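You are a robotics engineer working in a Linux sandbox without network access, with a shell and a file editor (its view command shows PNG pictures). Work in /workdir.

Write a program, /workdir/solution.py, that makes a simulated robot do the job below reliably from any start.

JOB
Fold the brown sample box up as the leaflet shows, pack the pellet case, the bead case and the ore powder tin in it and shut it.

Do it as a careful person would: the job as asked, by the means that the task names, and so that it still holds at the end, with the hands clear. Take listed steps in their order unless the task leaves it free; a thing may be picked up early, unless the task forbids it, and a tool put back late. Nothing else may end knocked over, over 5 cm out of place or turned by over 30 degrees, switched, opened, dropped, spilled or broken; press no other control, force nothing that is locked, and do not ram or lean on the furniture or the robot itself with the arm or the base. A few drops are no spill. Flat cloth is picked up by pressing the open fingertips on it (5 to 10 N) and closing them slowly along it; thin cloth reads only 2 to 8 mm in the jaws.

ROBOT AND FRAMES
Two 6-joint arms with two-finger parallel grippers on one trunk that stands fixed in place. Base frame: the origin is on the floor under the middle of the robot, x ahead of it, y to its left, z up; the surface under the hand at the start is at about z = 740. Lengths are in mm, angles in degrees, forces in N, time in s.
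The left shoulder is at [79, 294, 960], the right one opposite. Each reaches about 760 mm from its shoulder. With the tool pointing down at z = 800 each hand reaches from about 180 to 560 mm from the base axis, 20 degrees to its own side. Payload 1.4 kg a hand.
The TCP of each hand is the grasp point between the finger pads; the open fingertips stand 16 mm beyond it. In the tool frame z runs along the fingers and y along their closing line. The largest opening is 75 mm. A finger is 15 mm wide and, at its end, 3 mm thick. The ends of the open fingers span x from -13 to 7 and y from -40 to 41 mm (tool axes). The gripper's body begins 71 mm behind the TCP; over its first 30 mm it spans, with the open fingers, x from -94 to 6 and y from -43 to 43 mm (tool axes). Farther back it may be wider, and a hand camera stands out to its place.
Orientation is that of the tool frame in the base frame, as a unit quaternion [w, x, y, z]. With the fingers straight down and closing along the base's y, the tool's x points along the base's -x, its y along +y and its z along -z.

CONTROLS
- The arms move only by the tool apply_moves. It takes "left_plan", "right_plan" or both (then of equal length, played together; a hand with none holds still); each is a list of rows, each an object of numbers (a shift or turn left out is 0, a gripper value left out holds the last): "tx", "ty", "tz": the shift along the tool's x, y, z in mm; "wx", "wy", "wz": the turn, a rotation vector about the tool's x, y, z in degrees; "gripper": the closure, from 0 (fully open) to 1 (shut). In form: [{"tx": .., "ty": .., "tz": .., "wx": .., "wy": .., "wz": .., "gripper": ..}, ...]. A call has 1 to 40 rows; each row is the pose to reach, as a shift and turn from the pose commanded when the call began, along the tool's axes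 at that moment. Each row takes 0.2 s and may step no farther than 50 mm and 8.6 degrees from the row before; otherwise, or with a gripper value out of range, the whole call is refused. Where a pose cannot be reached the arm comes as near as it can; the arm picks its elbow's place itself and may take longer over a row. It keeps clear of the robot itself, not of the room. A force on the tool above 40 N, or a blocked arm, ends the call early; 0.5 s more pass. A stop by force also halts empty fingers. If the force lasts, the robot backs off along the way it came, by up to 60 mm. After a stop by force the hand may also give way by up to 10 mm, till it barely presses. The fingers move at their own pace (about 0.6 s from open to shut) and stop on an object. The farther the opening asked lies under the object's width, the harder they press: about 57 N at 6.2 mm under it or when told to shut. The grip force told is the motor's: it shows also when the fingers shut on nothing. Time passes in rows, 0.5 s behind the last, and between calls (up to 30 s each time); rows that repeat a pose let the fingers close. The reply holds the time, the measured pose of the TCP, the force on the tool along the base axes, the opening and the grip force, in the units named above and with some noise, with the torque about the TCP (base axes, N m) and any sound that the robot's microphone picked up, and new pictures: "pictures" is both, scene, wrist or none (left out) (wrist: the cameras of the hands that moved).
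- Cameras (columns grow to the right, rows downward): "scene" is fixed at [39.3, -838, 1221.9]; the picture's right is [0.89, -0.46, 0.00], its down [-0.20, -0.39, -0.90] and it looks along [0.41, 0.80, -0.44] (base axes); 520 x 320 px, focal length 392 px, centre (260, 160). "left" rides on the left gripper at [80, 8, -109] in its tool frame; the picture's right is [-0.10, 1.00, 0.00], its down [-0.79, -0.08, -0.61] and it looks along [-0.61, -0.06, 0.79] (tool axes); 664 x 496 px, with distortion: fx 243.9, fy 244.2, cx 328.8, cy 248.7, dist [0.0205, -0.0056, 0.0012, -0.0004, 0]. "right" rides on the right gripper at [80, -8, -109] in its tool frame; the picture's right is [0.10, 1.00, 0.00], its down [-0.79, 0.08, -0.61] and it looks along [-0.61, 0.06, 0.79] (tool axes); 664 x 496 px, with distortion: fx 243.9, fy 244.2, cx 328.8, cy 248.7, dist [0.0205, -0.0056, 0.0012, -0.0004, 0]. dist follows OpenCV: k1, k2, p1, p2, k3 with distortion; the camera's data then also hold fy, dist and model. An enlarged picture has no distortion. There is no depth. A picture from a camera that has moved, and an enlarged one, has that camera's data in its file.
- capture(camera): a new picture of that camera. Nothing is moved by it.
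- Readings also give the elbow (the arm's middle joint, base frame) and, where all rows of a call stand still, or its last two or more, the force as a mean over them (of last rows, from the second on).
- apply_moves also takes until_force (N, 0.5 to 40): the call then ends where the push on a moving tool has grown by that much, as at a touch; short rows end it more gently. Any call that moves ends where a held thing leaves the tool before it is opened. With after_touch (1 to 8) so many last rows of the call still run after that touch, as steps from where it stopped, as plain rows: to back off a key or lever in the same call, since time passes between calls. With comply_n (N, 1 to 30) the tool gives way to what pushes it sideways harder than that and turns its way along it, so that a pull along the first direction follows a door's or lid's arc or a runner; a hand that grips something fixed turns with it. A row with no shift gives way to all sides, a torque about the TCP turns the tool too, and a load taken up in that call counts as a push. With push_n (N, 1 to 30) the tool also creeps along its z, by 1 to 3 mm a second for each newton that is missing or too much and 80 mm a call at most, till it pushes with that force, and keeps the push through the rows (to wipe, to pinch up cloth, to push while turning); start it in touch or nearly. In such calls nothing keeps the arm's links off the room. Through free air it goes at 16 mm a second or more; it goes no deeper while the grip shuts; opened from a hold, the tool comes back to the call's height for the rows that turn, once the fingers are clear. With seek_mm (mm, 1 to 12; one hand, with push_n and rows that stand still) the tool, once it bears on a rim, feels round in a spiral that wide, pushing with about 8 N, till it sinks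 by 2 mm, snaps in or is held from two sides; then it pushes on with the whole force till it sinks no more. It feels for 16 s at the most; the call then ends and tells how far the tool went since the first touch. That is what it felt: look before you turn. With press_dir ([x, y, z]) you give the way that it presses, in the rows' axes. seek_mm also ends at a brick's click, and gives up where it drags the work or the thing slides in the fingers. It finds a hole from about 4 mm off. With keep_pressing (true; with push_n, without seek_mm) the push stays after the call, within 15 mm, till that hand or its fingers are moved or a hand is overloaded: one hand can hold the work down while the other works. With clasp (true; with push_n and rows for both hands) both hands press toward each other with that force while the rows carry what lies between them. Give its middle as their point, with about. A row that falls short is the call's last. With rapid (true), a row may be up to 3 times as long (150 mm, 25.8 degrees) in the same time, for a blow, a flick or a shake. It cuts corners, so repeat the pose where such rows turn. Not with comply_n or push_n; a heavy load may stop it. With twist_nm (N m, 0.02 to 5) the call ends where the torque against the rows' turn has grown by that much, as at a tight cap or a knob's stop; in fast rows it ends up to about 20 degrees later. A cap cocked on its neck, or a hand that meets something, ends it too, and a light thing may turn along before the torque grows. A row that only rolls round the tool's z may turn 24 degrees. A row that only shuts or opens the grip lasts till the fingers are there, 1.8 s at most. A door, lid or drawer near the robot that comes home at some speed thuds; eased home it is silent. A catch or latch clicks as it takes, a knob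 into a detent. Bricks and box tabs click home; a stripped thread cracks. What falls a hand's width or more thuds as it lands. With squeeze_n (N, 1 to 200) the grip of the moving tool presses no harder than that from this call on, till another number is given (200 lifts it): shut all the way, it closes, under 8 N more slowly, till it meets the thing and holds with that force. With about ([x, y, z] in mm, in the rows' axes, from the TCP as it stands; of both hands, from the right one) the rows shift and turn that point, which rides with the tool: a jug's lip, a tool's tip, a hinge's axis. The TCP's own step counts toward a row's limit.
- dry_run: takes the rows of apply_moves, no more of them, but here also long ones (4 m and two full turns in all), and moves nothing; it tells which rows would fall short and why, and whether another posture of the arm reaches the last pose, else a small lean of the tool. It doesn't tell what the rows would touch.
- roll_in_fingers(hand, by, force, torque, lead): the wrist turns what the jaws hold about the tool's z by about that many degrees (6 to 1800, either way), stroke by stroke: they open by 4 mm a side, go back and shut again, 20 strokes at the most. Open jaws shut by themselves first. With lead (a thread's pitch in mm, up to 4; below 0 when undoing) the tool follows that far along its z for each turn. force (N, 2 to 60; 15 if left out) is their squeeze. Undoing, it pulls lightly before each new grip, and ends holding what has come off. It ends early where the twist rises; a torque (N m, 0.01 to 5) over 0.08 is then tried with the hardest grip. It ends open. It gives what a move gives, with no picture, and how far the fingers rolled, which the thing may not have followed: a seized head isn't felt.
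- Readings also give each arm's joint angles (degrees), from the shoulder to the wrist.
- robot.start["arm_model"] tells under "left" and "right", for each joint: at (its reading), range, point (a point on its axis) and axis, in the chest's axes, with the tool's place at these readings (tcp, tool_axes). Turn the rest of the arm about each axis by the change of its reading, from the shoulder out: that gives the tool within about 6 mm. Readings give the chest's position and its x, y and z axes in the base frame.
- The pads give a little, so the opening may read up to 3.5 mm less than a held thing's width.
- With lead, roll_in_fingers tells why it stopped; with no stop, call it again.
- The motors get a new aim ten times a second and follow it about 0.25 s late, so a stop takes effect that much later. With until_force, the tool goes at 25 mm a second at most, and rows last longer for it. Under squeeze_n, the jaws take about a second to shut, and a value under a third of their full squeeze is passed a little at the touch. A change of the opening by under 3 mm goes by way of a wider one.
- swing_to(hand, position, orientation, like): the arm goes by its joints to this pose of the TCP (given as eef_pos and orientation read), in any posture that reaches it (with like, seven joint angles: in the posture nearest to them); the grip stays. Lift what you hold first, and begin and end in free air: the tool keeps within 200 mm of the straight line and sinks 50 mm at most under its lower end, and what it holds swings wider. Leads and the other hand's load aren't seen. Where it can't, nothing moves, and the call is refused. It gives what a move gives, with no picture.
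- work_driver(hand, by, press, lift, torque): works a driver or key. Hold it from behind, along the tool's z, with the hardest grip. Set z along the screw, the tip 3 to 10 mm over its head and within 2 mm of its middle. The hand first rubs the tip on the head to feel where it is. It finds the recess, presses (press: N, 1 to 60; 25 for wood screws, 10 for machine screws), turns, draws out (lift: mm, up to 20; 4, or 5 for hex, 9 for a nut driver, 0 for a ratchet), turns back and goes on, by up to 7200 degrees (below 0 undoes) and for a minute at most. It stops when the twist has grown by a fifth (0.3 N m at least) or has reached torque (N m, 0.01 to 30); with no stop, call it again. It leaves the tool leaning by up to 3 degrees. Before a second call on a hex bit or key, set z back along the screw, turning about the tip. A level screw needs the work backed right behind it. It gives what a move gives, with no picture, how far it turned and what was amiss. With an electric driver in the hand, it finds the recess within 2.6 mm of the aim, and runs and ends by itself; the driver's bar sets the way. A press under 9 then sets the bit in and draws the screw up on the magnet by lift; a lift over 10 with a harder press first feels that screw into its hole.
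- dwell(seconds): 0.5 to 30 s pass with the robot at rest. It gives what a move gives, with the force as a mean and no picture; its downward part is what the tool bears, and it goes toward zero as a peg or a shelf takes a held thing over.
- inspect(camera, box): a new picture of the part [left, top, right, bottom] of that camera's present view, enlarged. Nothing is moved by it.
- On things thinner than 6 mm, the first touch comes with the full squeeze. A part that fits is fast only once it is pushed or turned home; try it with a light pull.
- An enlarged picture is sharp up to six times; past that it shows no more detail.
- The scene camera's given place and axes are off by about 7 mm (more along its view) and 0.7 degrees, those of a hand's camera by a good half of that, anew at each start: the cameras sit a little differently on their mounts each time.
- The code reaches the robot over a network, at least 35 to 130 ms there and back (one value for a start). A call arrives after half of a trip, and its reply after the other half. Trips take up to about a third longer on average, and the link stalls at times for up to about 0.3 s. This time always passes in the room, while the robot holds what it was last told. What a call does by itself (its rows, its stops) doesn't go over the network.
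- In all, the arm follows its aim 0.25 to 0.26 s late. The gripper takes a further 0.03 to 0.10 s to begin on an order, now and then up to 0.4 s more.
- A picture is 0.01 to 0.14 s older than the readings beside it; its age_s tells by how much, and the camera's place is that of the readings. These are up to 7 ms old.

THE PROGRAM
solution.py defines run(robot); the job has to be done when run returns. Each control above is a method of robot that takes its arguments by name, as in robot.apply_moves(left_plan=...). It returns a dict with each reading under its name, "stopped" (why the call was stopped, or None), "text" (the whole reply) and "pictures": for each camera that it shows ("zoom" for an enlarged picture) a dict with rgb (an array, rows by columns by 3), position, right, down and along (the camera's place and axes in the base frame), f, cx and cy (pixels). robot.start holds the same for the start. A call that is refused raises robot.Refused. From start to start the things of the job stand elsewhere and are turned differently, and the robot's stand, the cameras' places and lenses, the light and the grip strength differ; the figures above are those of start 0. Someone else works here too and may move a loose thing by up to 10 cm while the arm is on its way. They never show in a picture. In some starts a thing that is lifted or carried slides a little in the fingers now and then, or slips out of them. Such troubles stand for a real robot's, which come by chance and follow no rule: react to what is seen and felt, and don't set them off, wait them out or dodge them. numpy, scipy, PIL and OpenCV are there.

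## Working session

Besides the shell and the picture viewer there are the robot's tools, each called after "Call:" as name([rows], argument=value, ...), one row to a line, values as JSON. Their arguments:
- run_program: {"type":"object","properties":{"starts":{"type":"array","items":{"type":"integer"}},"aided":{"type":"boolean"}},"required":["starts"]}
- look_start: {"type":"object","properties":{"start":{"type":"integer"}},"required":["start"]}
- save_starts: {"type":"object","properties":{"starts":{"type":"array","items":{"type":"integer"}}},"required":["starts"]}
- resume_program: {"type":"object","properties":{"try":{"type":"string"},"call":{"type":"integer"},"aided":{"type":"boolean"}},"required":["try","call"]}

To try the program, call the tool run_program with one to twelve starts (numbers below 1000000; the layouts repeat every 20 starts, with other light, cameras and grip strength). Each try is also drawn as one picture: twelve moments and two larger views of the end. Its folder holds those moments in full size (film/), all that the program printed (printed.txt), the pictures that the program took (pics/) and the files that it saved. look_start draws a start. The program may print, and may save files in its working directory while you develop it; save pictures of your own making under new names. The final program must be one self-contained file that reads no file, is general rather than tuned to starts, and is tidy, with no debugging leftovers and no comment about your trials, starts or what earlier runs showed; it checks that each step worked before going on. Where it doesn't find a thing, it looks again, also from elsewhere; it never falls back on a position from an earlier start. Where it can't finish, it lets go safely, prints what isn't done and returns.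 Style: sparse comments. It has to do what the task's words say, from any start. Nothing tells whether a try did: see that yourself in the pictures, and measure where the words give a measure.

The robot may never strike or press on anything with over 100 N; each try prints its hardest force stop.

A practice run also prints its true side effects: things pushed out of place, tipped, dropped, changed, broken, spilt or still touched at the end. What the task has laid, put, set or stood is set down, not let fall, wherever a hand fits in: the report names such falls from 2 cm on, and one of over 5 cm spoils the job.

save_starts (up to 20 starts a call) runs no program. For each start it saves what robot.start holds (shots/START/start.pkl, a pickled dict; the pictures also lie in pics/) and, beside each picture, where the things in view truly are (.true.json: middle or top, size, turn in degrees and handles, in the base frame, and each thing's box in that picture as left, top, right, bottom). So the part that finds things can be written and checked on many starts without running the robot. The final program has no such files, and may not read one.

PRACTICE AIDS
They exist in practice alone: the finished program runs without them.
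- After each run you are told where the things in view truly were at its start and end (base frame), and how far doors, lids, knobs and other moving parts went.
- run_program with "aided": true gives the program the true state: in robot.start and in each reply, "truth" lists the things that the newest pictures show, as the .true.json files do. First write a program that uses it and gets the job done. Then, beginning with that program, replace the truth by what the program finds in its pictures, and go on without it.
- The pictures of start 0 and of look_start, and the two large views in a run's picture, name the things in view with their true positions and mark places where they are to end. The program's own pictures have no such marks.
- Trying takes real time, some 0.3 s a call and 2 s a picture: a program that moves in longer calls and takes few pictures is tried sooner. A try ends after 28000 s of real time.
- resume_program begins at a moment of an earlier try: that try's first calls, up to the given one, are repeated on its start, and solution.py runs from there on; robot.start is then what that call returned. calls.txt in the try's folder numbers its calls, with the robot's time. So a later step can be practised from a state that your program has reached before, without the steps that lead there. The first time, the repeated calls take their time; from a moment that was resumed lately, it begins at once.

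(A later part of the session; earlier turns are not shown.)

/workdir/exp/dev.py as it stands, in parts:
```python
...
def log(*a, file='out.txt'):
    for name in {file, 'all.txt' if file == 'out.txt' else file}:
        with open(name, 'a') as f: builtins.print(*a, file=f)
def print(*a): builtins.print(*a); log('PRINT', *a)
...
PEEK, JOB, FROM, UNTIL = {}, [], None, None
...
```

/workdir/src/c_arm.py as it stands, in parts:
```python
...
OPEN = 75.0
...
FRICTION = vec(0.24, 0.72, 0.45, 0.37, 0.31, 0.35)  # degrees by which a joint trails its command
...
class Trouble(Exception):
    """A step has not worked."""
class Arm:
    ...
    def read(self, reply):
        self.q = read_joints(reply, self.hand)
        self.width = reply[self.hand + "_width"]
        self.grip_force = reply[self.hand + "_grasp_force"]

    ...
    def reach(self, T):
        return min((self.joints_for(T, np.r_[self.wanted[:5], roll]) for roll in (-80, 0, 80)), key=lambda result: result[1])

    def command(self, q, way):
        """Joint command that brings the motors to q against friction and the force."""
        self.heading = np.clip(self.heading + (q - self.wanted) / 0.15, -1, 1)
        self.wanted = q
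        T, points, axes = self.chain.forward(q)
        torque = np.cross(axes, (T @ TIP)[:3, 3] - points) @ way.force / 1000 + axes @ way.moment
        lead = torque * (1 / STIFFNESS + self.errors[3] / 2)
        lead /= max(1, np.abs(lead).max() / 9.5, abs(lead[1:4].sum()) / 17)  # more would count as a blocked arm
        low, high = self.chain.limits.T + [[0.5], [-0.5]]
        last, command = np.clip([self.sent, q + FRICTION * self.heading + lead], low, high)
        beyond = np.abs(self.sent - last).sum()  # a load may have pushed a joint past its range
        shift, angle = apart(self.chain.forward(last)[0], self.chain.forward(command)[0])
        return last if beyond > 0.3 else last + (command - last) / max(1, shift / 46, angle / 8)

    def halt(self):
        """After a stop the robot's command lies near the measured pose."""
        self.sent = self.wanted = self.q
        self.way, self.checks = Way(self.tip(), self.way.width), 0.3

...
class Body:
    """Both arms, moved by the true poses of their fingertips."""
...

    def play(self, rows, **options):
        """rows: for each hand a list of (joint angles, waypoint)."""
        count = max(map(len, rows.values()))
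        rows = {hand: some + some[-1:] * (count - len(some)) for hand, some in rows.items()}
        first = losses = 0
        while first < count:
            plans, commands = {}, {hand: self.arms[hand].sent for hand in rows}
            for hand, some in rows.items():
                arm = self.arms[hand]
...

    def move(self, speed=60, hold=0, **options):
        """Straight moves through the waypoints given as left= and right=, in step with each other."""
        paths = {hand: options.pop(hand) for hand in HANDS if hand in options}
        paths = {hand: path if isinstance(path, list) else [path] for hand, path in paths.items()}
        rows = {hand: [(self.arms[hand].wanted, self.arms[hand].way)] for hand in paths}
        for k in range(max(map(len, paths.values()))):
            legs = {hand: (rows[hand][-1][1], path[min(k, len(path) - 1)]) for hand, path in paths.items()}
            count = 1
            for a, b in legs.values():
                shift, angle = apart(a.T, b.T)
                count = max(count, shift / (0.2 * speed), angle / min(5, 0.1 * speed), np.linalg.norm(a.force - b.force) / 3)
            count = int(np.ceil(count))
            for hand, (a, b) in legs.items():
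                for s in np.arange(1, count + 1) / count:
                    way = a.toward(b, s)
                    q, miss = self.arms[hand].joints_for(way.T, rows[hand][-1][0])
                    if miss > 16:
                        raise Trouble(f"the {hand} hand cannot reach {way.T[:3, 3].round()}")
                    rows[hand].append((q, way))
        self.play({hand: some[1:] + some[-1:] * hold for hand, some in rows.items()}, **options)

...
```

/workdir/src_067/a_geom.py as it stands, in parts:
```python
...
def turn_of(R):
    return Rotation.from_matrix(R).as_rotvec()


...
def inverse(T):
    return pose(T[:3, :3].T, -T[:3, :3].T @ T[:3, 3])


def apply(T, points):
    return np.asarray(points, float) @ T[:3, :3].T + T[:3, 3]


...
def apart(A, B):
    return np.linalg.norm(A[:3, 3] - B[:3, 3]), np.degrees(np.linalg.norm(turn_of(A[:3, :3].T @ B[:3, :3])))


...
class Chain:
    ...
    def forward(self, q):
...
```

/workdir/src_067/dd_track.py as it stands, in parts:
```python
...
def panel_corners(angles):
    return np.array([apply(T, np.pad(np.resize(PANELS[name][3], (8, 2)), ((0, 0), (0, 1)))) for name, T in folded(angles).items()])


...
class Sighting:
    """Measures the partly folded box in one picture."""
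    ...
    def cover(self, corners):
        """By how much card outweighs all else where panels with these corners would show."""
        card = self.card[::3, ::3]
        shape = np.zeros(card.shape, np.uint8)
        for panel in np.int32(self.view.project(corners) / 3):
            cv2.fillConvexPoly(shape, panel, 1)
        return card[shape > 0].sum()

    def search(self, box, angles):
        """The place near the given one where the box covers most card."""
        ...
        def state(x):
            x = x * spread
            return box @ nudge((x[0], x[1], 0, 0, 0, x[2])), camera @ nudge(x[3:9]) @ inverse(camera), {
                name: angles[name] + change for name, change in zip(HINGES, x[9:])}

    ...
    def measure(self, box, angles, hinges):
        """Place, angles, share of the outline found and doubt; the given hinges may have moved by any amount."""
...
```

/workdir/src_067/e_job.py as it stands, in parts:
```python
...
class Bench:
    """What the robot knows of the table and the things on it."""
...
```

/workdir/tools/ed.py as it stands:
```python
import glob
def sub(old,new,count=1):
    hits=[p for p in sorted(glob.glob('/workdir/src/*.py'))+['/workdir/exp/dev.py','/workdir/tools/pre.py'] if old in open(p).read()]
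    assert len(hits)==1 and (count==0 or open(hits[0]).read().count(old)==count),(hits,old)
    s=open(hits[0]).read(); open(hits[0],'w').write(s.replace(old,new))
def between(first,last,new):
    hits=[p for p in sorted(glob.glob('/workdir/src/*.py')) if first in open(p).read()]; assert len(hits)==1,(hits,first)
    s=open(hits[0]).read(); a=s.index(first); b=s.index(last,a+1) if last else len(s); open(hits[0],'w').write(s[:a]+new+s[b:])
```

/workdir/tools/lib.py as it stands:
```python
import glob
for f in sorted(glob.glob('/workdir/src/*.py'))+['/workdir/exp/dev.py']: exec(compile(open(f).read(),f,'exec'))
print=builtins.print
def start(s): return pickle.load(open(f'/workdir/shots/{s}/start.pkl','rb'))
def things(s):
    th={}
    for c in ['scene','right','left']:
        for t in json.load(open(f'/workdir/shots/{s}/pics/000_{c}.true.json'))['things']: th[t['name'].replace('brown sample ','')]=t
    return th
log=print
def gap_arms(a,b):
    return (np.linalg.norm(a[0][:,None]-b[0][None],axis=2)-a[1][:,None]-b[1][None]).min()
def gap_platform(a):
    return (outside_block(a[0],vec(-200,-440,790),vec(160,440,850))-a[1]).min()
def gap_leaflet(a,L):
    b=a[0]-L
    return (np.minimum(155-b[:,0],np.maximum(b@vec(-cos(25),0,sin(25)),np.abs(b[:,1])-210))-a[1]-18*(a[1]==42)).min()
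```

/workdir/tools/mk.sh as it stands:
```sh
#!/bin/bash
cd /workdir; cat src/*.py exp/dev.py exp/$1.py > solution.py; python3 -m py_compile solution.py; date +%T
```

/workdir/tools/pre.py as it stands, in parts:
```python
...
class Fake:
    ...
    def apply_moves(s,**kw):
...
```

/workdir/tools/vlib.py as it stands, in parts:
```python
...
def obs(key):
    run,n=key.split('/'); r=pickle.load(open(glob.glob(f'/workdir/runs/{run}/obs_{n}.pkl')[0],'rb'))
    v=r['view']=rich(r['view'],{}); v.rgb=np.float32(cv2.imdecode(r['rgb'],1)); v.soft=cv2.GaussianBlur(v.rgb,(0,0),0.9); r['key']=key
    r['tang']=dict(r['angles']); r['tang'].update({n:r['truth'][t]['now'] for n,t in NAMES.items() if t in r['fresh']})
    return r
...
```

```bash
cd /workdir && PYTHONPATH=tools python3 - <<'E'
from ed import *
sub('''        last, command = np.clip([self.sent, q + FRICTION * self.heading + lead], low, high)
        beyond = np.abs(self.sent - last).sum()  # a load may have pushed a joint past its range
        shift, angle = apart(self.chain.forward(last)[0], self.chain.forward(command)[0])
        return last if beyond > 0.3 else last + (command - last) / max(1, shift / 46, angle / 8)
''','''        forced_out = ((self.sent < low - 0.3) | (self.sent > high + 0.3)).any()
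        command = np.clip(self.sent if forced_out else q + FRICTION * self.heading + lead, low, high)
        shift, angle = apart(self.chain.forward(self.sent)[0], self.chain.forward(command)[0])
        return self.sent + (command - self.sent) / max(1, shift / 46, angle / 8)

    def plan(self, rows):
        """The rows in the robot's terms, and the arm's command before them and after each."""
        origin, plan, states = inverse(self.chain.forward(self.sent)[0]), [], [(self.sent, self.wanted, self.way)]
        for q, way in rows:
            self.sent, self.way = self.command(q, way), way
            step = origin @ self.chain.forward(self.sent)[0]
            values = *step[:3, 3], *np.degrees(turn_of(step[:3, :3])), np.clip(1 - way.width / OPEN, 0, 1)
            plan.append(dict(zip(("tx", "ty", "tz", "wx", "wy", "wz", "gripper"), map(float, values))))
            states.append((self.sent, self.wanted, self.way))
        return plan, states
''')
between('''    def play(self, rows, **options):''','''    def move(self, speed=60''','''    def send(self, rows, **options):
        """One call of the robot; gives its reply and the hand and row that fell short, if any did."""
        def rewind(row):
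            for hand, (_, states) in planned.items():
                self.arms[hand].sent, self.arms[hand].wanted, self.arms[hand].way = states[row]
        planned = {hand: self.arms[hand].plan(some) for hand, some in rows.items()}
        try:
            reply = self.robot.apply_moves(**{hand + "_plan": plan for hand, (plan, _) in planned.items()}, **options)
        except self.robot.Refused:
            rewind(0)
            raise Trouble("a move was refused")
        for arm in self.arms.values():
            arm.read(reply)
        self.clicks += "".join(re.findall("heard:.*", reply["text"])).count("click")
        short = re.search(r"(?P<hand>left|right) hand out of reach.*?rows? (?P<row>\\d+)", reply["text"])
        if short:
            rewind(int(short["row"]))
        return reply["stopped"] or "", short

    def play(self, rows, **options):
        """rows: for each hand a list of (joint angles, waypoint). Goes on where a call has ended early for a harmless reason."""
        count = max(map(len, rows.values()))
        rows = {hand: some + some[-1:] * (count - len(some)) for hand, some in rows.items()}
        first = breaks = 0
        while first < count:
            stopped, short = self.send({hand: some[first:first + 40] for hand, some in rows.items()}, **options)
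            for hand, arm in self.arms.items():
                if stopped or (short and hand == short["hand"]):
                    rows.setdefault(hand, [(arm.wanted, arm.way)] * count)
                    arm.halt()
            breaks += bool(stopped or short)
            if breaks > 5 or (stopped and "left the tool" not in stopped):
                raise Trouble("an arm was held up")
            first += int(re.search(r"\\d+", stopped)[0]) - 1 if stopped else int(short["row"]) if short else 40

''')
sub('''"""One call of the robot; gives its reply and the hand and row that fell short, if any did."""''','''"""One call of the robot; gives why it was stopped, and the hand and row that fell short."""''')
E
grep -n "def folded" -A22 src/cb_box.py; grep -n "PANELS" -A22 src/cb_box.py | head -50
```

```text
38:def folded(angles):
39-    """For each panel, what takes its points from the flat blank to where the folds put them."""
40-    frames = {"floor": np.eye(4)}
41-    for name in HINGES:
42-        frames[name] = frames[PANELS[name][0]] @ hinge(CREASES[name][:3, 3], -CREASES[name][:3, 1], angles.get(name, 0))
43-    return frames
44-
45-
46-def borne_by(name, apart_from=()):
47-    """A panel and those that hang on it."""
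48-    children = [child for child in HINGES if PANELS[child][0] == name and child not in apart_from]
49-    return [name] + [panel for child in children for panel in borne_by(child, apart_from)]
6:PANELS = {
7-    "floor": (None, (0, 0), (1, 0), [(84.4, -89.3), (84.4, 89.3), (-84.4, 89.3), (-84.4, -89.3)]),
8-    "front": ("floor", (0, 89.3), (0, 1), [(86, 89.3), (86, 142.6), (-86, 142.6), (-86, 89.3)]),
9-    "top": ("front", (0, 142.6), (0, 1), [(81, 142.6), (81, 148.6), (-81, 148.6), (-81, 142.6)]),
10-    "inner": ("top", (0, 148.6), (0, 1), [(80.9, 148.6), (78.1, 199.2), (-78.1, 199.2), (-80.9, 148.6)]),
11-    "back": ("floor", (0, -89.3), (0, -1), [(-86, -89.3), (-86, -142.7), (86, -142.7), (86, -89.3)]),
12-    "lid": ("back", (0, -142.7), (0, -1), [(-78.6, -142.7), (-78.6, -310), (78.6, -310), (78.6, -142.7)]),
13-    "flap": ("lid", (0, -310), (0, -1), [(-74.2, -310), (-62.8, -353.5), (62.8, -353.5), (74.2, -310)])}
14-SIDES = {"far": 1, "near": -1}
15-ENDS = {"front": 1, "back": -1}
16-for side, u in SIDES.items():
17:    PANELS[side + " side"] = ("floor", (u * 84.4, 0), (u, 0),
18-                              (vec((84.4, -85.5), (136.5, -85.5), (136.5, 85.5), (84.4, 85.5)) * (u, 1))[::u])
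19:    PANELS[side + " wing"] = ("lid", (u * 78.6, -241), (u, 0),
20-                              (vec((78.6, -302.8), (124, -284.8), (124, -197.5), (118.1, -185), (109.4, -170),
21-                                   (97.8, -156), (86, -149), (78.6, -149)) * (u, 1))[::u])
22-    for end, v in ENDS.items():
23:        PANELS[f"{side} {end} ear"] = (side + " side", (u * 111, v * 85.5), (0, v),
24-                                       (vec((134.6, 85.5), (134.6, 125.2), (124.5, 145.2), (87.5, 145.2),
25-                                            (87.5, 85.5)) * (u, v))[::u * v])
26-
27-
28-def flat_crease(name):
29-    """A crease's frame in the flat blank: x outward over the panel, y along the crease, z up."""
30:    _, point, outward, _ = PANELS[name]
31-    return pose(np.column_stack([(*outward, 0), np.cross(Z, (*outward, 0)), Z]), (*point, CARD / 2))
32-
33-
34:CREASES = {name: flat_crease(name) for name in PANELS}
35:HINGES = list(PANELS)[1:]
36-
37-
38-def folded(angles):
39-    """For each panel, what takes its points from the flat blank to where the folds put them."""
40-    frames = {"floor": np.eye(4)}
41-    for name in HINGES:
42:        frames[name] = frames[PANELS[name][0]] @ hinge(CREASES[name][:3, 3], -CREASES[name][:3, 1], angles.get(name, 0))
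43-    return frames
44-
45-
46-def borne_by(name, apart_from=()):
47-    """A panel and those that hang on it."""
48:    children = [child for child in HINGES if PANELS[child][0] == name and child not in apart_from]
49-    return [name] + [panel for child in children for panel in borne_by(child, apart_from)]
```

```bash
cd /workdir && python3 - <<'E'
import pickle,cv2,numpy as np
ims=[]
for n in (233,250,272,306):
    r=pickle.load(open(f'runs/067_start43/obs_{n}.pkl','rb'))
    im=cv2.imdecode(r['rgb'],1)[:,:,::-1]
    im=cv2.resize(im[60:360,150:550],None,fx=1.6,fy=1.6,interpolation=cv2.INTER_CUBIC)
    cv2.putText(im,str(n),(5,20),0,0.7,(0,0,255),2); ims.append(im)
cv2.imwrite('pics/v.png',np.vstack([np.hstack(ims[:2]),np.hstack(ims[2:])]))
E
```

```text
(no output)
```

View /workdir/pics/v.png

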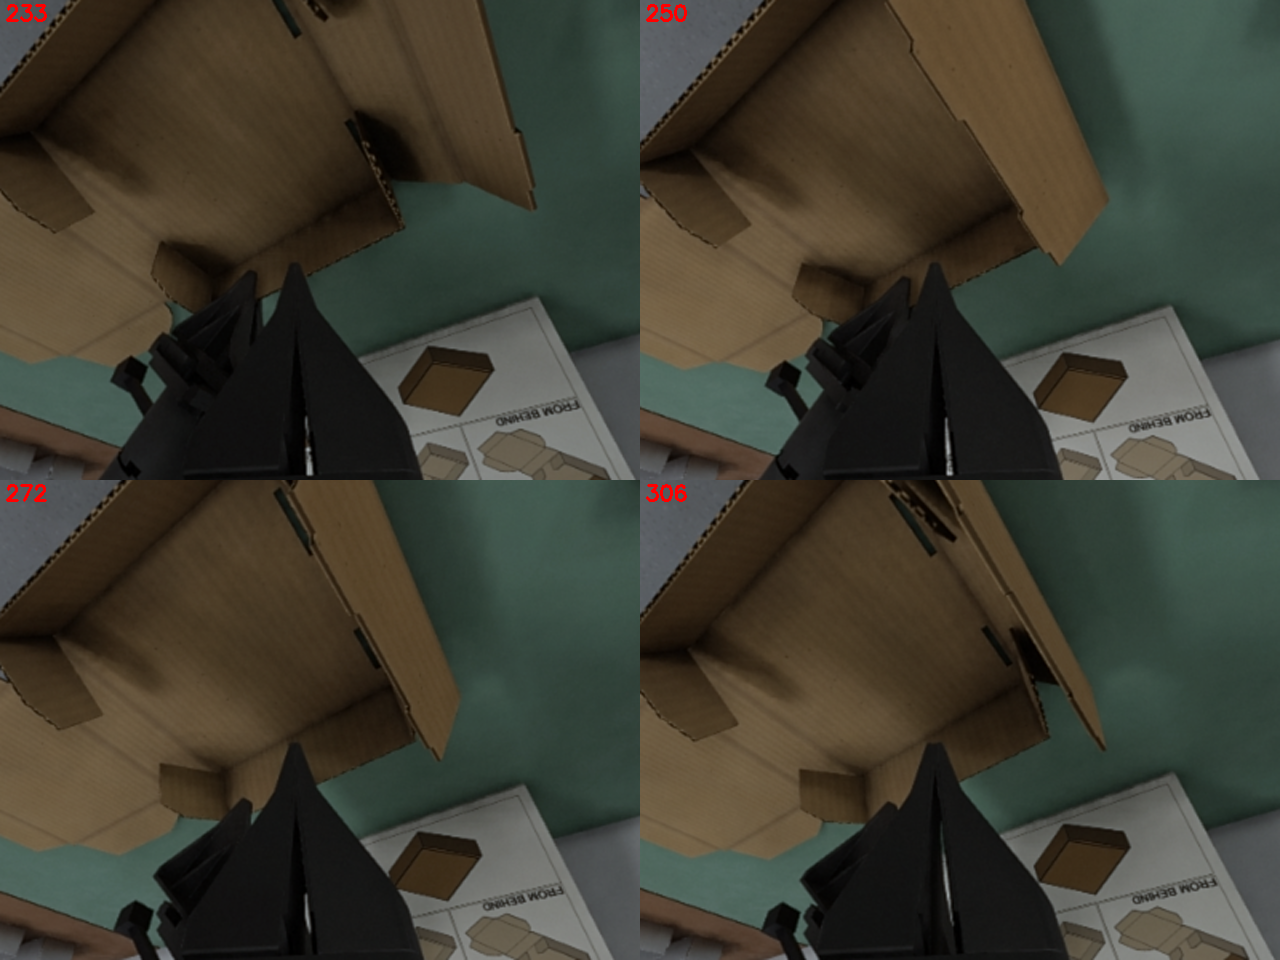

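```bash
cd /workdir && cat > exp/a.py <<'E'
FROM, UNTIL, MAXFAIL = ('067_start43', 240, 'fold_front'), 'fold_front', 0
_go = Bench.go
def go(self, hand, ways, **o):
    if traceback.extract_stack()[-2].name == 'roll_over' and isinstance(ways, list) and len(ways) > 3:
        for w in ways:
            _go(self, hand, w, **o); spy = self.body.robot
            r = spy.inspect(camera='scene', box=[200, 150, 360, 250]); log('   PEEK', state(spy))
            cv2.imwrite(f'z_{spy.n}.png', r['pictures']['zoom']['rgb'][:, :, ::-1])
    else: _go(self, hand, ways, **o)
Bench.go = go
E
tools/mk.sh a; python3 - <<'E'
import numpy as np
p=np.array([380,-10,780])-np.array([39.3,-838,1221.9])
r,d,a=np.array([0.89,-0.46,0]),np.array([-0.2,-0.39,-0.9]),np.array([0.41,0.8,-0.44])
print(260+392*p@r/(p@a),160+392*p@d/(p@a))
E
```

```text
09:14:32
229.45224144349905 162.61589546854415
```

```bash
cd /workdir && sed -i 's/box=\[200, 150, 360, 250\]/box=[170, 125, 290, 200]/' exp/a.py && tools/mk.sh a
```

```text
09:14:37
```

Call:
resume_program(try="067_start43", call=240, aided=true)

```text
start 43: the program ran to its end; ended at 527 s after 55 calls; force stops 0; side effects: none; picture: runs/068_start43/film.png
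truly, at the start (base frame, mm): brown sample box middle [512.0, -112.0, 741.0], turned 178.0 degrees; pellet case middle [517.0, 240.0, 749.0], turned 109.0 degrees; brown sample box inside top [512.0, -113.0, 743.0], turned 178.0 degrees; bead case middle [412.0, 196.0, 749.0], turned 153.0 degrees; ore powder tin middle [668.0, 239.0, 749.0], turned 126.0 degrees; brown sample box right side middle [402.0, -108.0, 741.0], turned to -0.0 degrees (shut 90.0, open 0.0); brown sample box right back ear middle [398.0, -223.0, 741.0], turned to 0.0 degrees (shut 90.0, open 0.0); brown sample box right front ear middle [405.0, 7.0, 741.0], turned to -0.0 degrees (shut 90.0, open 0.0); brown sample box inner wall middle [518.0, 63.0, 741.0], turned to -0.0 degrees (shut 90.0, open 0.0); brown sample box back wall middle [508.0, -227.0, 741.0], turned to -0.0 degrees (shut 90.0, open 0.0); brown sample box wall top middle [517.0, 34.0, 741.0], turned to -0.0 degrees (shut 90.0, open 0.0); brown sample box right lid wing middle [405.0, -338.0, 741.0], turned to 0.0 degrees (shut 90.0, open 0.0); brown sample box front wall middle [516.0, 4.0, 741.0], turned to -0.0 degrees (shut 90.0, open 0.0); brown sample box lid middle [505.0, -338.0, 741.0], turned to 0.0 degrees (shut 90.0, open 0.0); brown sample box left side middle [623.0, -115.0, 741.0], turned to -0.0 degrees (shut 90.0, open 0.0); brown sample box left back ear middle [619.0, -230.0, 741.0], turned to 0.0 degrees (shut 90.0, open 0.0)
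truly, at the end (base frame, mm): brown sample box middle [387.0, -73.0, 741.0], turned -179.0 degrees; pellet case middle [517.0, 240.0, 749.0], turned 109.0 degrees; brown sample box inside top [387.0, -75.0, 743.0], turned -179.0 degrees; bead case middle [412.0, 196.0, 749.0], turned 153.0 degrees; ore powder tin middle [668.0, 239.0, 749.0], turned 126.0 degrees; brown sample box left side middle [479.0, -71.0, 767.0], turned to 73.9 degrees (shut 90.0, open 0.0); brown sample box left back ear middle [454.0, -168.0, 775.0], turned to 69.4 degrees (shut 90.0, open 0.0); brown sample box inner wall middle [385.0, 36.0, 813.0], turned to 25.0 degrees (shut 90.0, open 0.0); brown sample box wall top middle [385.0, 49.0, 786.0], turned to 42.7 degrees (shut 90.0, open 0.0); brown sample box right front ear middle [309.0, 18.0, 779.0], turned to 75.6 degrees (shut 90.0, open 0.0); brown sample box left front ear middle [449.0, 20.0, 775.0], turned to 77.3 degrees (shut 90.0, open 0.0); brown sample box back wall middle [390.0, -189.0, 742.0], turned to 0.0 degrees (shut 90.0, open 0.0); brown sample box front wall middle [385.0, 32.0, 762.0], turned to 51.2 degrees (shut 90.0, open 0.0); brown sample box right side middle [288.0, -76.0, 763.0], turned to 55.1 degrees (shut 90.0, open 0.0); brown sample box right back ear middle [314.0, -162.0, 780.0], turned to 87.3 degrees (shut 90.0, open 0.0); brown sample box left lid wing middle [492.0, -301.0, 742.0], turned to 0.9 degrees (shut 90.0, open 0.0)
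truly, parts that move: brown sample box right side turns from 90 (shut) to 0 (open) degrees: -0 at the start, -0 to 127.1 on the way, 55.1 at the end; brown sample box right back ear turns from 90 (shut) to 0 (open) degrees: 0 at the start, 0 to 171.1 on the way, 87.3 at the end; brown sample box right front ear turns from 90 (shut) to 0 (open) degrees: -0 at the start, -0 to 150.1 on the way, 75.6 at the end; brown sample box inner wall turns from 90 (shut) to 0 (open) degrees: -0 at the start, -0 to 65.3 on the way, 25 at the end; brown sample box back wall turns from 90 (shut) to 0 (open) degrees: -0 at the start, -1.7 to 0.6 on the way, 0 at the end; brown sample box wall top turns from 90 (shut) to 0 (open) degrees: -0 at the start, -0.2 to 97.3 on the way, 42.7 at the end; brown sample box right lid wing turns from 90 (shut) to 0 (open) degrees: 0 at the start, 0 to 0.2 on the way, 0.2 at the end; brown sample box front wall turns from 90 (shut) to 0 (open) degrees: -0 at the start, -0 to 90.7 on the way, 51.2 at the end
```

```bash
cd /workdir && grep -E "roll_over|PEEK|^#.* go:" runs/068_start43/all.txt | cut -c1-150 | head -30; cat > tools/zs.py <<'E'
import sys,glob,cv2,numpy as np,re
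fs=sorted(glob.glob(f'/workdir/runs/{sys.argv[1]}*/z_*.png'),key=lambda f:int(re.findall(r'z_(\d+)',f)[0]))
if len(sys.argv)>2: fs=fs[int(sys.argv[2]):int(sys.argv[3])]
ims=[]
for f in fs:
    im=cv2.imread(f); im=cv2.resize(im,(480,300),interpolation=cv2.INTER_AREA); im=np.uint8(255*(im/255.)**0.7)
    cv2.putText(im,re.findall(r'z_(\d+)',f)[0],(5,20),0,0.7,(0,0,255),2); ims.append(im)
while len(ims)%3: ims.append(ims[0]*0)
cv2.imwrite('/workdir/pics/v.png',np.vstack([np.hstack(ims[i:i+3]) for i in range(0,len(ims),3)]))
E
python3 tools/zs.py 068
```

```text
#251 t470 roll_over:1313 l [-77.7 118.3 108.8] e [-0.5 -0.5  1.2] r0 F [ 0. -0.  0.] w 74.1 g 0 ft [ 0. -2.  0.]
#252 t471 roll_over:1314 l [-78.5 119.2  61.7] e [-1.4  0.3 -0.9] r0 F [ 1. -2. -3.] w 74.1 g 0 ft [0. 1. 2.]
   PEEK box 379,-71,2 t0 front=50 top=54 inner=34 FS=90 FFE=87 FBE=69 NS=70 NFE=76 NBE=88
#254 t473 roll_over:1314 l [-78.3  89.9  61.5] e [-1.1  3.  -1. ] r0 F [ 2. -3. -5.] w 74.1 g 0 ft [0. 0. 0.]
   PEEK box 379,-71,2 t0 front=53 top=56 inner=34 FS=90 FFE=87 FBE=69 NS=70 NFE=76 NBE=88
#256 t474 roll_over:1314 l [-76.1  55.7  50.9] e [-0.1 -2.9  3.6] r1 F [ 1. -0. -4.] w 74.1 g 0 ft [-1.  3.  3.]
   PEEK box 379,-71,2 t0 front=83 top=56 inner=34 FS=90 FFE=89 FBE=69 NS=74 NFE=121 NBE=88
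#258 t475 roll_over:1314 l [-72.2  44.5  44.7] e [3.9 5.6 8. ] r2 F [ 1. -2. -9.] w 74.2 g 0 ft [-4.  5.  8.]
   PEEK box 379,-71,2 t0 front=91 top=56 inner=34 FS=90 FFE=92 FBE=69 NS=81 NFE=136 NBE=88
#260 t476 roll_over:1314 l [-73.1  43.5  44.4] e [2.7 4.6 1.2] r1 F [-1. -1. -4.] w 74.2 g 1 ft [-2.  3.  4.]
   PEEK box 379,-71,2 t0 front=90 top=56 inner=34 FS=90 FFE=90 FBE=69 NS=81 NFE=136 NBE=88
#262 t477 roll_over:1316 l [-59.   36.2  42.8] e [-2.2 -2.7 -1.3] r0 F [ 4.  1. -5.] w 64.3 g 1 ft [-6.  4.  4.]
   PEEK box 379,-71,2 t0 front=58 top=58 inner=34 FS=90 FFE=88 FBE=69 NS=87 NFE=86 NBE=88
#264 t478 roll_over:1316 l [-58.6  40.2  41.3] e [-1.7  1.2 -8.6] r0 F [ 1.  0. -1.] w 60.4 g 0 ft [-4.  3. -0.]
   PEEK box 380,-71,2 t1 front=51 top=54 inner=34 FS=91 FFE=88 FBE=69 NS=84 NFE=82 NBE=88
#266 t479 roll_over:1316 l [-58.   44.8  33.1] e [-0.1  4.7 -9.7] r1 F [ 1.  1. -2.] w 60.4 g 0 ft [-4.  2. -0.]
   PEEK box 380,-71,2 t0 front=50 top=54 inner=34 FS=90 FFE=87 FBE=69 NS=84 NFE=82 NBE=88
#268 t480 roll_over:1316 l [-75.5  67.4  26.4] e [-8.8 18.6 -9.5] r5 F [-0.  0. -1.] w 74.4 g 0 ft [ 0. -1.  1.]
   PEEK box 380,-70,2 t0 front=50 top=54 inner=34 FS=90 FFE=87 FBE=69 NS=70 NFE=76 NBE=88
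#270 t483 roll_over:1316 l [-68.6  97.   21.3] e [-12.5  24.4 -12.3] r6 F [ 1.  0. -1.] w 74.4 g 0 ft [ 2. -3. -0.]
   PEEK box 380,-70,2 t0 front=50 top=54 inner=34 FS=90 FFE=87 FBE=69 NS=70 NFE=76 NBE=88
#272 t485 roll_over:1316 l [-67.4 108.3  13. ] e [-33.1  28.4 -18.3] r10 F [4. 1. 0.] w 60.4 g 0 ft [-3. -1. -0.]
   PEEK box 387,-67,0 t0 front=37 top=54 inner=34 FS=91 FFE=87 FBE=69 NS=64 NFE=76 NBE=88
#274 t485 roll_over:1316 l [-70.9 113.5  14.1] e [-42.9  39.8 -12. ] r13 F [ 5. -0. -1.] w 38.9 g 2 ft [-8.  3.  2.]
   PEEK box 389,-67,-1 t0 front=42 top=50 inner=31 FS=91 FFE=87 FBE=69 NS=57 NFE=64 NBE=88
#276 t487 roll_over:1319 l [-64.1 104.3  11. ] e [-43.   24.4  -8.2] r11 F [  5.  -0. -10.] w 30.4 g 3 ft [-8.  3.  8.]
#277 t489 roll_over:1320 l [-59.4  94.   12.3] e [-40.   12.8  -3.7] r9 F [ 6.  0. -6.] w 15.3 g 58 ft [-8.  2.  7.]
#278 t491 roll_over:1321 l [-60.1  95.2  12.8] e [-40.7  14.   -3.3] r9 F [  4.   1. -21.] w 15.9 g 9 ft [-6.  1. 20.]
#279 t493 roll_over:1322 l [-56.2  92.5  10.1] e [-36.8  11.3  -6. ] r8 F [ 6.  0. -5.] w 29.8 g 1 ft [-6.  0.  2.]
#280 t495 roll_over:1319 l [-55.2  95.9   8.6] e [-34.   15.9 -10.6] r9 F [ 3. -0. -8.] w 30.1 g 2 ft [-7.  3.  6.]
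```

View /workdir/pics/v.png

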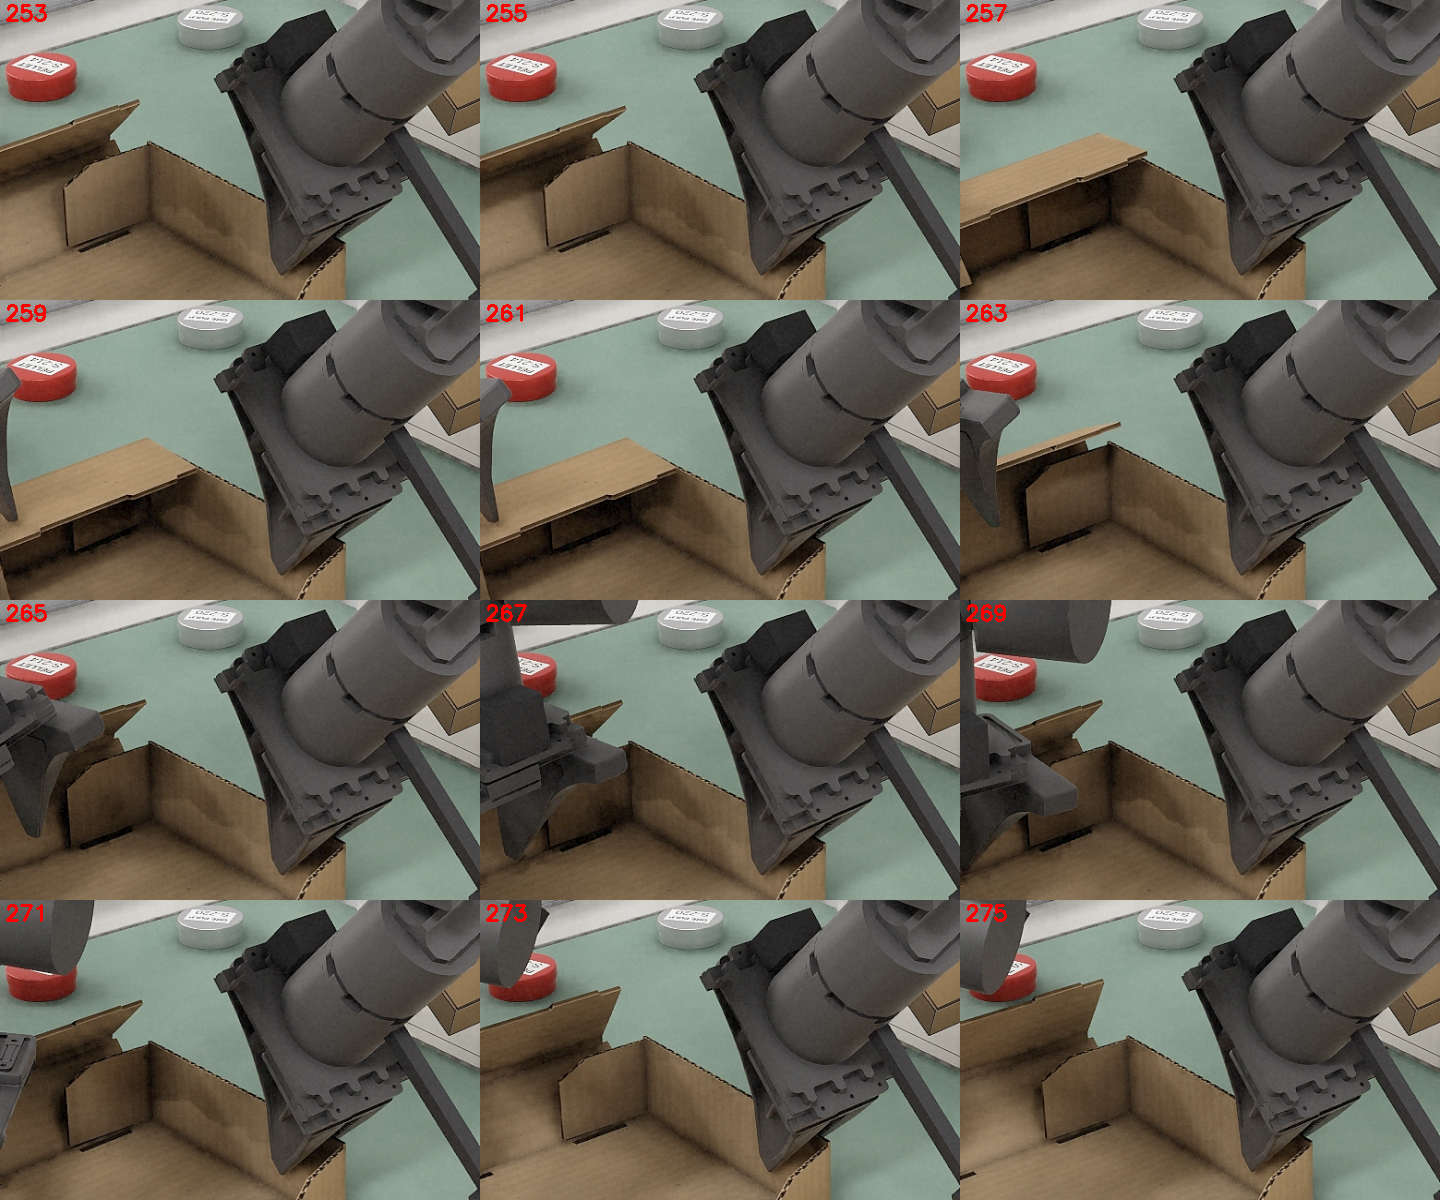

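```bash
cd /workdir && cat src/dd_track.py; cat tools/vlib.py
```

```text
def panel_bounds(corners):
    """Half planes (a, b, c) whose common part is the panel."""
    corners = np.array(corners, float)
    steps = np.roll(corners, -1, axis=0) - corners
    normals = steps[:, ::-1] * (1, -1) / np.linalg.norm(steps, axis=1)[:, None]
    return np.resize(np.column_stack([normals, -(normals @ corners.T).max(1)]), (8, 3))


def panel_corners(angles):
    return np.array([apply(T, np.pad(np.resize(PANELS[name][3], (8, 2)), ((0, 0), (0, 1)))) for name, T in folded(angles).items()])


LID_RESTS = np.vstack([(89, 92), np.linspace((50, 55), (44, 1), 14), np.linspace((44, -2), (1, -2), 18)])
BOUNDS = np.array([panel_bounds(panel[3]) for panel in PANELS.values()])
RIMS = {name: [np.pad(part, ((0, 0), (0, 1))) for part in along_edges(np.array(panel[3], float), 5)] for name, panel in PANELS.items()}


class Sighting:
    """Measures the partly folded box in one picture."""

    def __init__(self, view):
        self.view, soft = view, view.soft
        self.card = np.where(is_card(soft), 1, -1.0 * (is_table(soft) | (soft.min(2) > 90))).astype(np.float32)
        self.slopes = [cv2.Sobel(np.log(soft + 12), cv2.CV_32F, 1 - k, k) / 8 for k in (0, 1)]

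    def depths(self, frames, points):
        """Where the line of sight through each point first meets a panel, as a share of the way to the point."""
        back = np.array([inverse(T)[:3] for T in frames.values()])
        eye = back @ self.view.pose[:, 3]
        rays = np.einsum("pij,nj->npi", back[:, :, :3], points - self.view.pose[:3, 3])
        share = (CARD / 2 - eye[:, 2]) / (rays[..., 2] + 1e-9)
        spots = eye[:, :2] + rays[..., :2] * share[..., None]
        within = (np.einsum("pkj,npj->npk", BOUNDS[..., :2], spots) + BOUNDS[..., 2] < 0.5).all(2)
        return np.where(within & (share > 0), share, np.inf).min(1)

    def rims(self, box, angles, names):
        """Points along the rims of those panels, and how the camera sees them."""
        frames = {name: box @ T for name, T in folded(angles).items()}
        T = np.concatenate([[frames[name]] * len(RIMS[name][0]) for name in names])
        flat, tangents = (np.vstack([RIMS[name][k] for name in names]) for k in (0, 1))
        middle = np.einsum("nij,nj->ni", T[:, :3, :3], flat + CARD / 2 * Z) + T[:, :3, 3]
        tangents, normals = np.einsum("nij,nj->ni", T[:, :3, :3], tangents), T[:, :3, 2]
        outward, sight = np.cross(tangents, normals), middle - self.view.pose[:3, 3]
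        distance = np.linalg.norm(sight, axis=1)
        aside = np.cross(tangents, sight)
        sense = np.sign((aside * outward).sum(1))[:, None]
        length = np.linalg.norm(aside, axis=1)
        aside *= sense / length[:, None]
        skin = normals * np.sign((aside * normals).sum(1))[:, None] * CARD / 2
        beyond = middle + skin + aside * (1 + distance[:, None] / 80)
        seen = (self.depths(frames, middle + skin) > 1 - 4 / distance) & self.view.shows(self.view.project(middle))
        return SimpleNamespace(outer=middle + skin, inner=middle - skin, within=middle - 4 * outward, beyond=beyond,
                               tangents=tangents * np.sign((sight * normals).sum(1))[:, None], weight=seen * length / distance ** 2,
                               free=seen & np.isinf(self.depths(frames, beyond)),
                               panel=np.concatenate([[name] * len(RIMS[name][0]) for name in names]))

    def support(self, box, angles, names):
        """How well the picture bears out those panels' rims."""
        rims = self.rims(box, angles, names)
        normals = self.view.project(rims.beyond) - self.view.project(rims.outer)
        normals /= np.linalg.norm(normals, axis=1, keepdims=True) + 1e-9
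        both = np.array([rims.outer, rims.inner])
        slope = sum(self.view.sample(self.slopes[k], both) * normals[:, k, None] for k in (0, 1))
        edge = np.tanh(np.abs(slope).mean(2) / 0.05).mean(0)
        within, beyond = self.view.sample(self.card, np.array([rims.within, rims.beyond]))
        worth = np.maximum(within, 0) * (edge - 0.4) + np.minimum(within, 0) - 0.5 * rims.free * np.maximum(beyond, 0)
        return rims.weight @ worth

    def scan(self, box, angles, name, hinges):
        """The best support for a panel and those that hang on it, and the angles of the given hinges among them."""
        most = 70 if name in ("top", "inner") and angles["front"] < 80 else 112
        names, choices = borne_by(name, hinges), np.arange(-30.5 if name.endswith(" ear") else 0.5, most, 1.5)
        peaks = [(0.0, {})]
        if name in hinges:
            supports = ndimage.gaussian_filter1d([self.support(box, {**angles, name: choice}, names) for choice in choices], 0.7)
            supports -= 1e-4 * np.minimum(np.abs(choices - angles[name]), 20)
            tops = np.flatnonzero(supports == ndimage.maximum_filter1d(supports, 5))
            peaks = [(supports[k], {name: float(choices[k])}) for k in sorted(tops, key=lambda k: -supports[k])[:3]]
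        results = []
        for support, found in peaks:
            for child in hinges:
                if PANELS[child][0] in names:
                    more, others = self.scan(box, {**angles, **found}, child, hinges)
                    support, found = support + more, {**found, **others}
            results.append((support, found))
        return max(results, key=lambda result: result[0])

    def cover(self, corners):
        """By how much card outweighs all else where panels with these corners would show."""
        card = self.card[::3, ::3]
        shape = np.zeros(card.shape, np.uint8)
        for panel in np.int32(self.view.project(corners) / 3):
            cv2.fillConvexPoly(shape, panel, 1)
        return card[shape > 0].sum()

    def search(self, box, angles):
        """The place near the given one where the box covers most card."""
        corners = panel_corners(angles)
        for step, count in ((22, 6), (8, 2)):
            shifts = np.arange(-count, count + 1) * step
            places = (box @ pose(about(Z, yaw * step), (u, v, 0)) for u in shifts for v in shifts for yaw in (-1, -0.5, 0, 0.5, 1))
            box = max(places, key=lambda place: self.cover(apply(place, corners)))
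        return box

    def search_lid(self, box, angles):
        """Of the ways in which the back wall and the lid can come to rest, the one that covers most card."""
        choices = ({**angles, "back": back, "lid": lid} for back, lid in LID_RESTS)
        return max(choices, key=lambda choice: self.cover(apply(box, panel_corners(choice))))

    def fit(self, box, angles, names, reaches, loose=()):
        """Draws the outline of those panels to where card meets table: place, angles, share of the outline found, doubt in mm."""
        camera = self.view.pose
        spread = np.r_[15, 15, 4, 0.7, 0.7, 0.7, 0.2, 0.2, 0.2, [5 if name in loose else 2 if angles[name] else 0.2 for name in HINGES]]

        def state(x):
            x = x * spread
            return box @ nudge((x[0], x[1], 0, 0, 0, x[2])), camera @ nudge(x[3:9]) @ inverse(camera), {
                name: angles[name] + change for name, change in zip(HINGES, x[9:])}

        def frames(x):
            place, error, bent = state(x)
            return {name: error @ place @ T for name, T in folded(bent).items()}
        x, steps = np.zeros(len(spread)), np.eye(len(spread))
        for reach in reaches:
            place, error, bent = state(x)
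            rims = self.rims(error @ place, bent, names)
            if rims.free.sum() < 10:
                return box, angles, 0.0, np.inf
            points, panels = rims.outer[rims.free], rims.panel[rims.free]
            pixels, normals, gaps, good = card_border(self.view, camera, points, rims.tangents[rims.free], reach)
            now, J = frames(x), []
            for step in steps:
                then, moved = frames(x + step / 100), points.copy()
                for name in set(panels):
                    moved[panels == name] = apply(then[name] @ inverse(now[name]), points[panels == name])
                J.append(((self.view.project(moved) - pixels) * normals).sum(1) * 100)
            J, change, left = np.array(J), np.zeros(len(x)), gaps
            for scale in np.linspace(reach, max(0.7, reach / 8), 8):
                weights = good / (1 + (left / scale) ** 2) ** 2 / (2 * scale) ** 2
                information = (J * weights) @ J.T + steps
                change = np.linalg.solve(information, (J * weights) @ gaps - x)
                left = gaps - change @ J
            x += change
        within, beyond = self.view.sample(self.card, np.array([rims.within, rims.beyond]))[:, rims.free]
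        found = good & (np.abs(left) < 2)
        missed = ~found & ((within < -0.5) | (beyond > 0.5))
        doubt = np.sqrt(np.diag(np.linalg.inv(information))[:3]) * spread[:3] * (1, 1, 2)
        place, _, bent = state(x)
        return place, {name: angles[name] and bent[name] for name in HINGES}, found.sum() / (found.sum() + missed.sum() + 3), doubt.max()

    def measure(self, box, angles, hinges):
        """Place, angles, share of the outline found and doubt; the given hinges may have moved by any amount."""
        steady, reaches = borne_by("floor", hinges), (24, 14, 8, 4)
        place, _, share, doubt = self.fit(box, angles, steady, reaches)
        if doubt > 4:
            steady = list(PANELS)
            place, _, share, _ = self.fit(box, angles, steady, reaches)
        if share < 0.75:
            other, _, better, _ = self.fit(self.search(box, angles), angles, steady, reaches)
            place = other if better > share + 0.1 else place
        scanned = hinges
        if "back" in hinges:
            angles, scanned = self.search_lid(place, angles), ()
        return self.fit(place, {**angles, **self.scan(place, angles, "floor", scanned)[1]}, list(PANELS), (6, 3, 2), hinges)
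exec(open('/workdir/tools/lib.py').read())
def obs(key):
    run,n=key.split('/'); r=pickle.load(open(glob.glob(f'/workdir/runs/{run}/obs_{n}.pkl')[0],'rb'))
    v=r['view']=rich(r['view'],{}); v.rgb=np.float32(cv2.imdecode(r['rgb'],1)); v.soft=cv2.GaussianBlur(v.rgb,(0,0),0.9); r['key']=key
    r['tang']=dict(r['angles']); r['tang'].update({n:r['truth'][t]['now'] for n,t in NAMES.items() if t in r['fresh']})
    return r
def allobs(pat='*'): return [f'{f.split("/")[3]}/{f.split("_")[-1][:-4]}' for f in sorted(glob.glob(f'/workdir/runs/{pat}/obs_*.pkl'),key=lambda f:(f.split("/")[3],int(f.split("_")[-1][:-4])))]
def overlay(view,box,ang,label='',gamma=0.6,lines=True):
    im=(255*np.clip(view.rgb/255.,0,1)**gamma).astype(np.uint8).copy()
    for n,p in PANELS.items() if lines else ():
        c=np.array(p[3]); pts=np.vstack([np.linspace(a,b,6) for a,b in zip(c,np.roll(c,-1,0))])
        px=view.project(apply(box@folded(ang)[n],np.c_[pts,np.full(len(pts),CARD/2)]))
        for a,b in zip(px,px[1:]):
            if min(a.min(),b.min())>-500: cv2.line(im,tuple((a*16).astype(int)),tuple((b*16).astype(int)),(0,255,255),1,cv2.LINE_AA,4)
    cv2.putText(im,label,(4,16),0,0.55,(255,255,0),1,cv2.LINE_AA); return im
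def sheet(ims,cols=3,name='pics/v.png',scale=1):
    ims=ims+[np.zeros_like(ims[0])]*(-len(ims)%cols)
    im=np.vstack([np.hstack(ims[i:i+cols]) for i in range(0,len(ims),cols)])
    cv2.imwrite('/workdir/'+name,cv2.resize(im,None,fx=scale,fy=scale,interpolation=cv2.INTER_AREA)[...,::-1])
```

```bash
cd /workdir && cat > /tmp/t2.py <<'E'
exec(open('/workdir/tools/vlib.py').read())
for n in (243,250,272,284,306,326,348,360,383,405):
    r=obs(f'067_start43/{n}'); s=Sighting(r['view']); T=r['tang']; out=[]
    for hinges,pri in ((("front","top"),dict(inner=1.)),(("front","top"),dict(inner=22.)),(("front","top","inner"),{}),(("front","inner"),dict(top=42.))):
        B,A,sh,d=s.measure(r['box'],{**r['angles'],**pri},hinges)
        out.append(f"f{A['front']:.0f} r{A['top']+A['inner']:.0f} s{sh:.2f} c{s.cover(apply(B,panel_corners(A))):.0f}")
    print(n,f"true f{T['front']:.0f} r{T['top']+T['inner']:.0f} |",' | '.join(out))
E
python3 /tmp/t2.py
```

```text
243 true f52 r88 | f52 r43 s0.80 c6750 | f52 r86 s0.90 c6880 | f52 r89 s0.90 c6875 | f52 r89 s0.90 c6872
250 true f50 r88 | f50 r45 s0.85 c6676 | f50 r86 s0.97 c6792 | f50 r89 s0.97 c6781 | f50 r89 s0.97 c6781
272 true f51 r68 | f52 r61 s0.87 c6630 | f52 r67 s0.89 c6664 | f52 r63 s0.89 c6629 | f53 r67 s0.90 c6648
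284 true f49 r68 | f49 r68 s0.97 c7131 | f49 r70 s0.97 c7136 | f49 r68 s0.97 c7134 | f50 r69 s0.97 c7131
306 true f52 r45 | f53 r45 s0.92 c6248 | f54 r44 s0.91 c6280 | f52 r49 s0.88 c6279 | f52 r46 s0.92 c6272
326 true f48 r43 | f48 r45 s0.98 c6911 | f46 r82 s0.93 c6853 | f47 r46 s0.98 c6932 | f48 r45 s0.98 c6911
348 true f52 r50 | f53 r49 s0.90 c6415 | f54 r50 s0.90 c6435 | f52 r56 s0.88 c6380 | f53 r49 s0.90 c6419
360 true f50 r50 | f49 r51 s0.98 c6991 | f51 r50 s0.98 c6997 | f48 r60 s0.92 c6966 | f49 r51 s0.98 c6970
383 true f47 r46 | f48 r46 s0.98 c7267 | f46 r69 s0.92 c7177 | f49 r45 s0.98 c7273 | f48 r46 s0.98 c7262
405 true f19 r53 | f2 r68 s0.90 c8476 | f3 r69 s0.89 c8472 | f3 r69 s0.89 c8474 | f3 r68 s0.90 c8462
```

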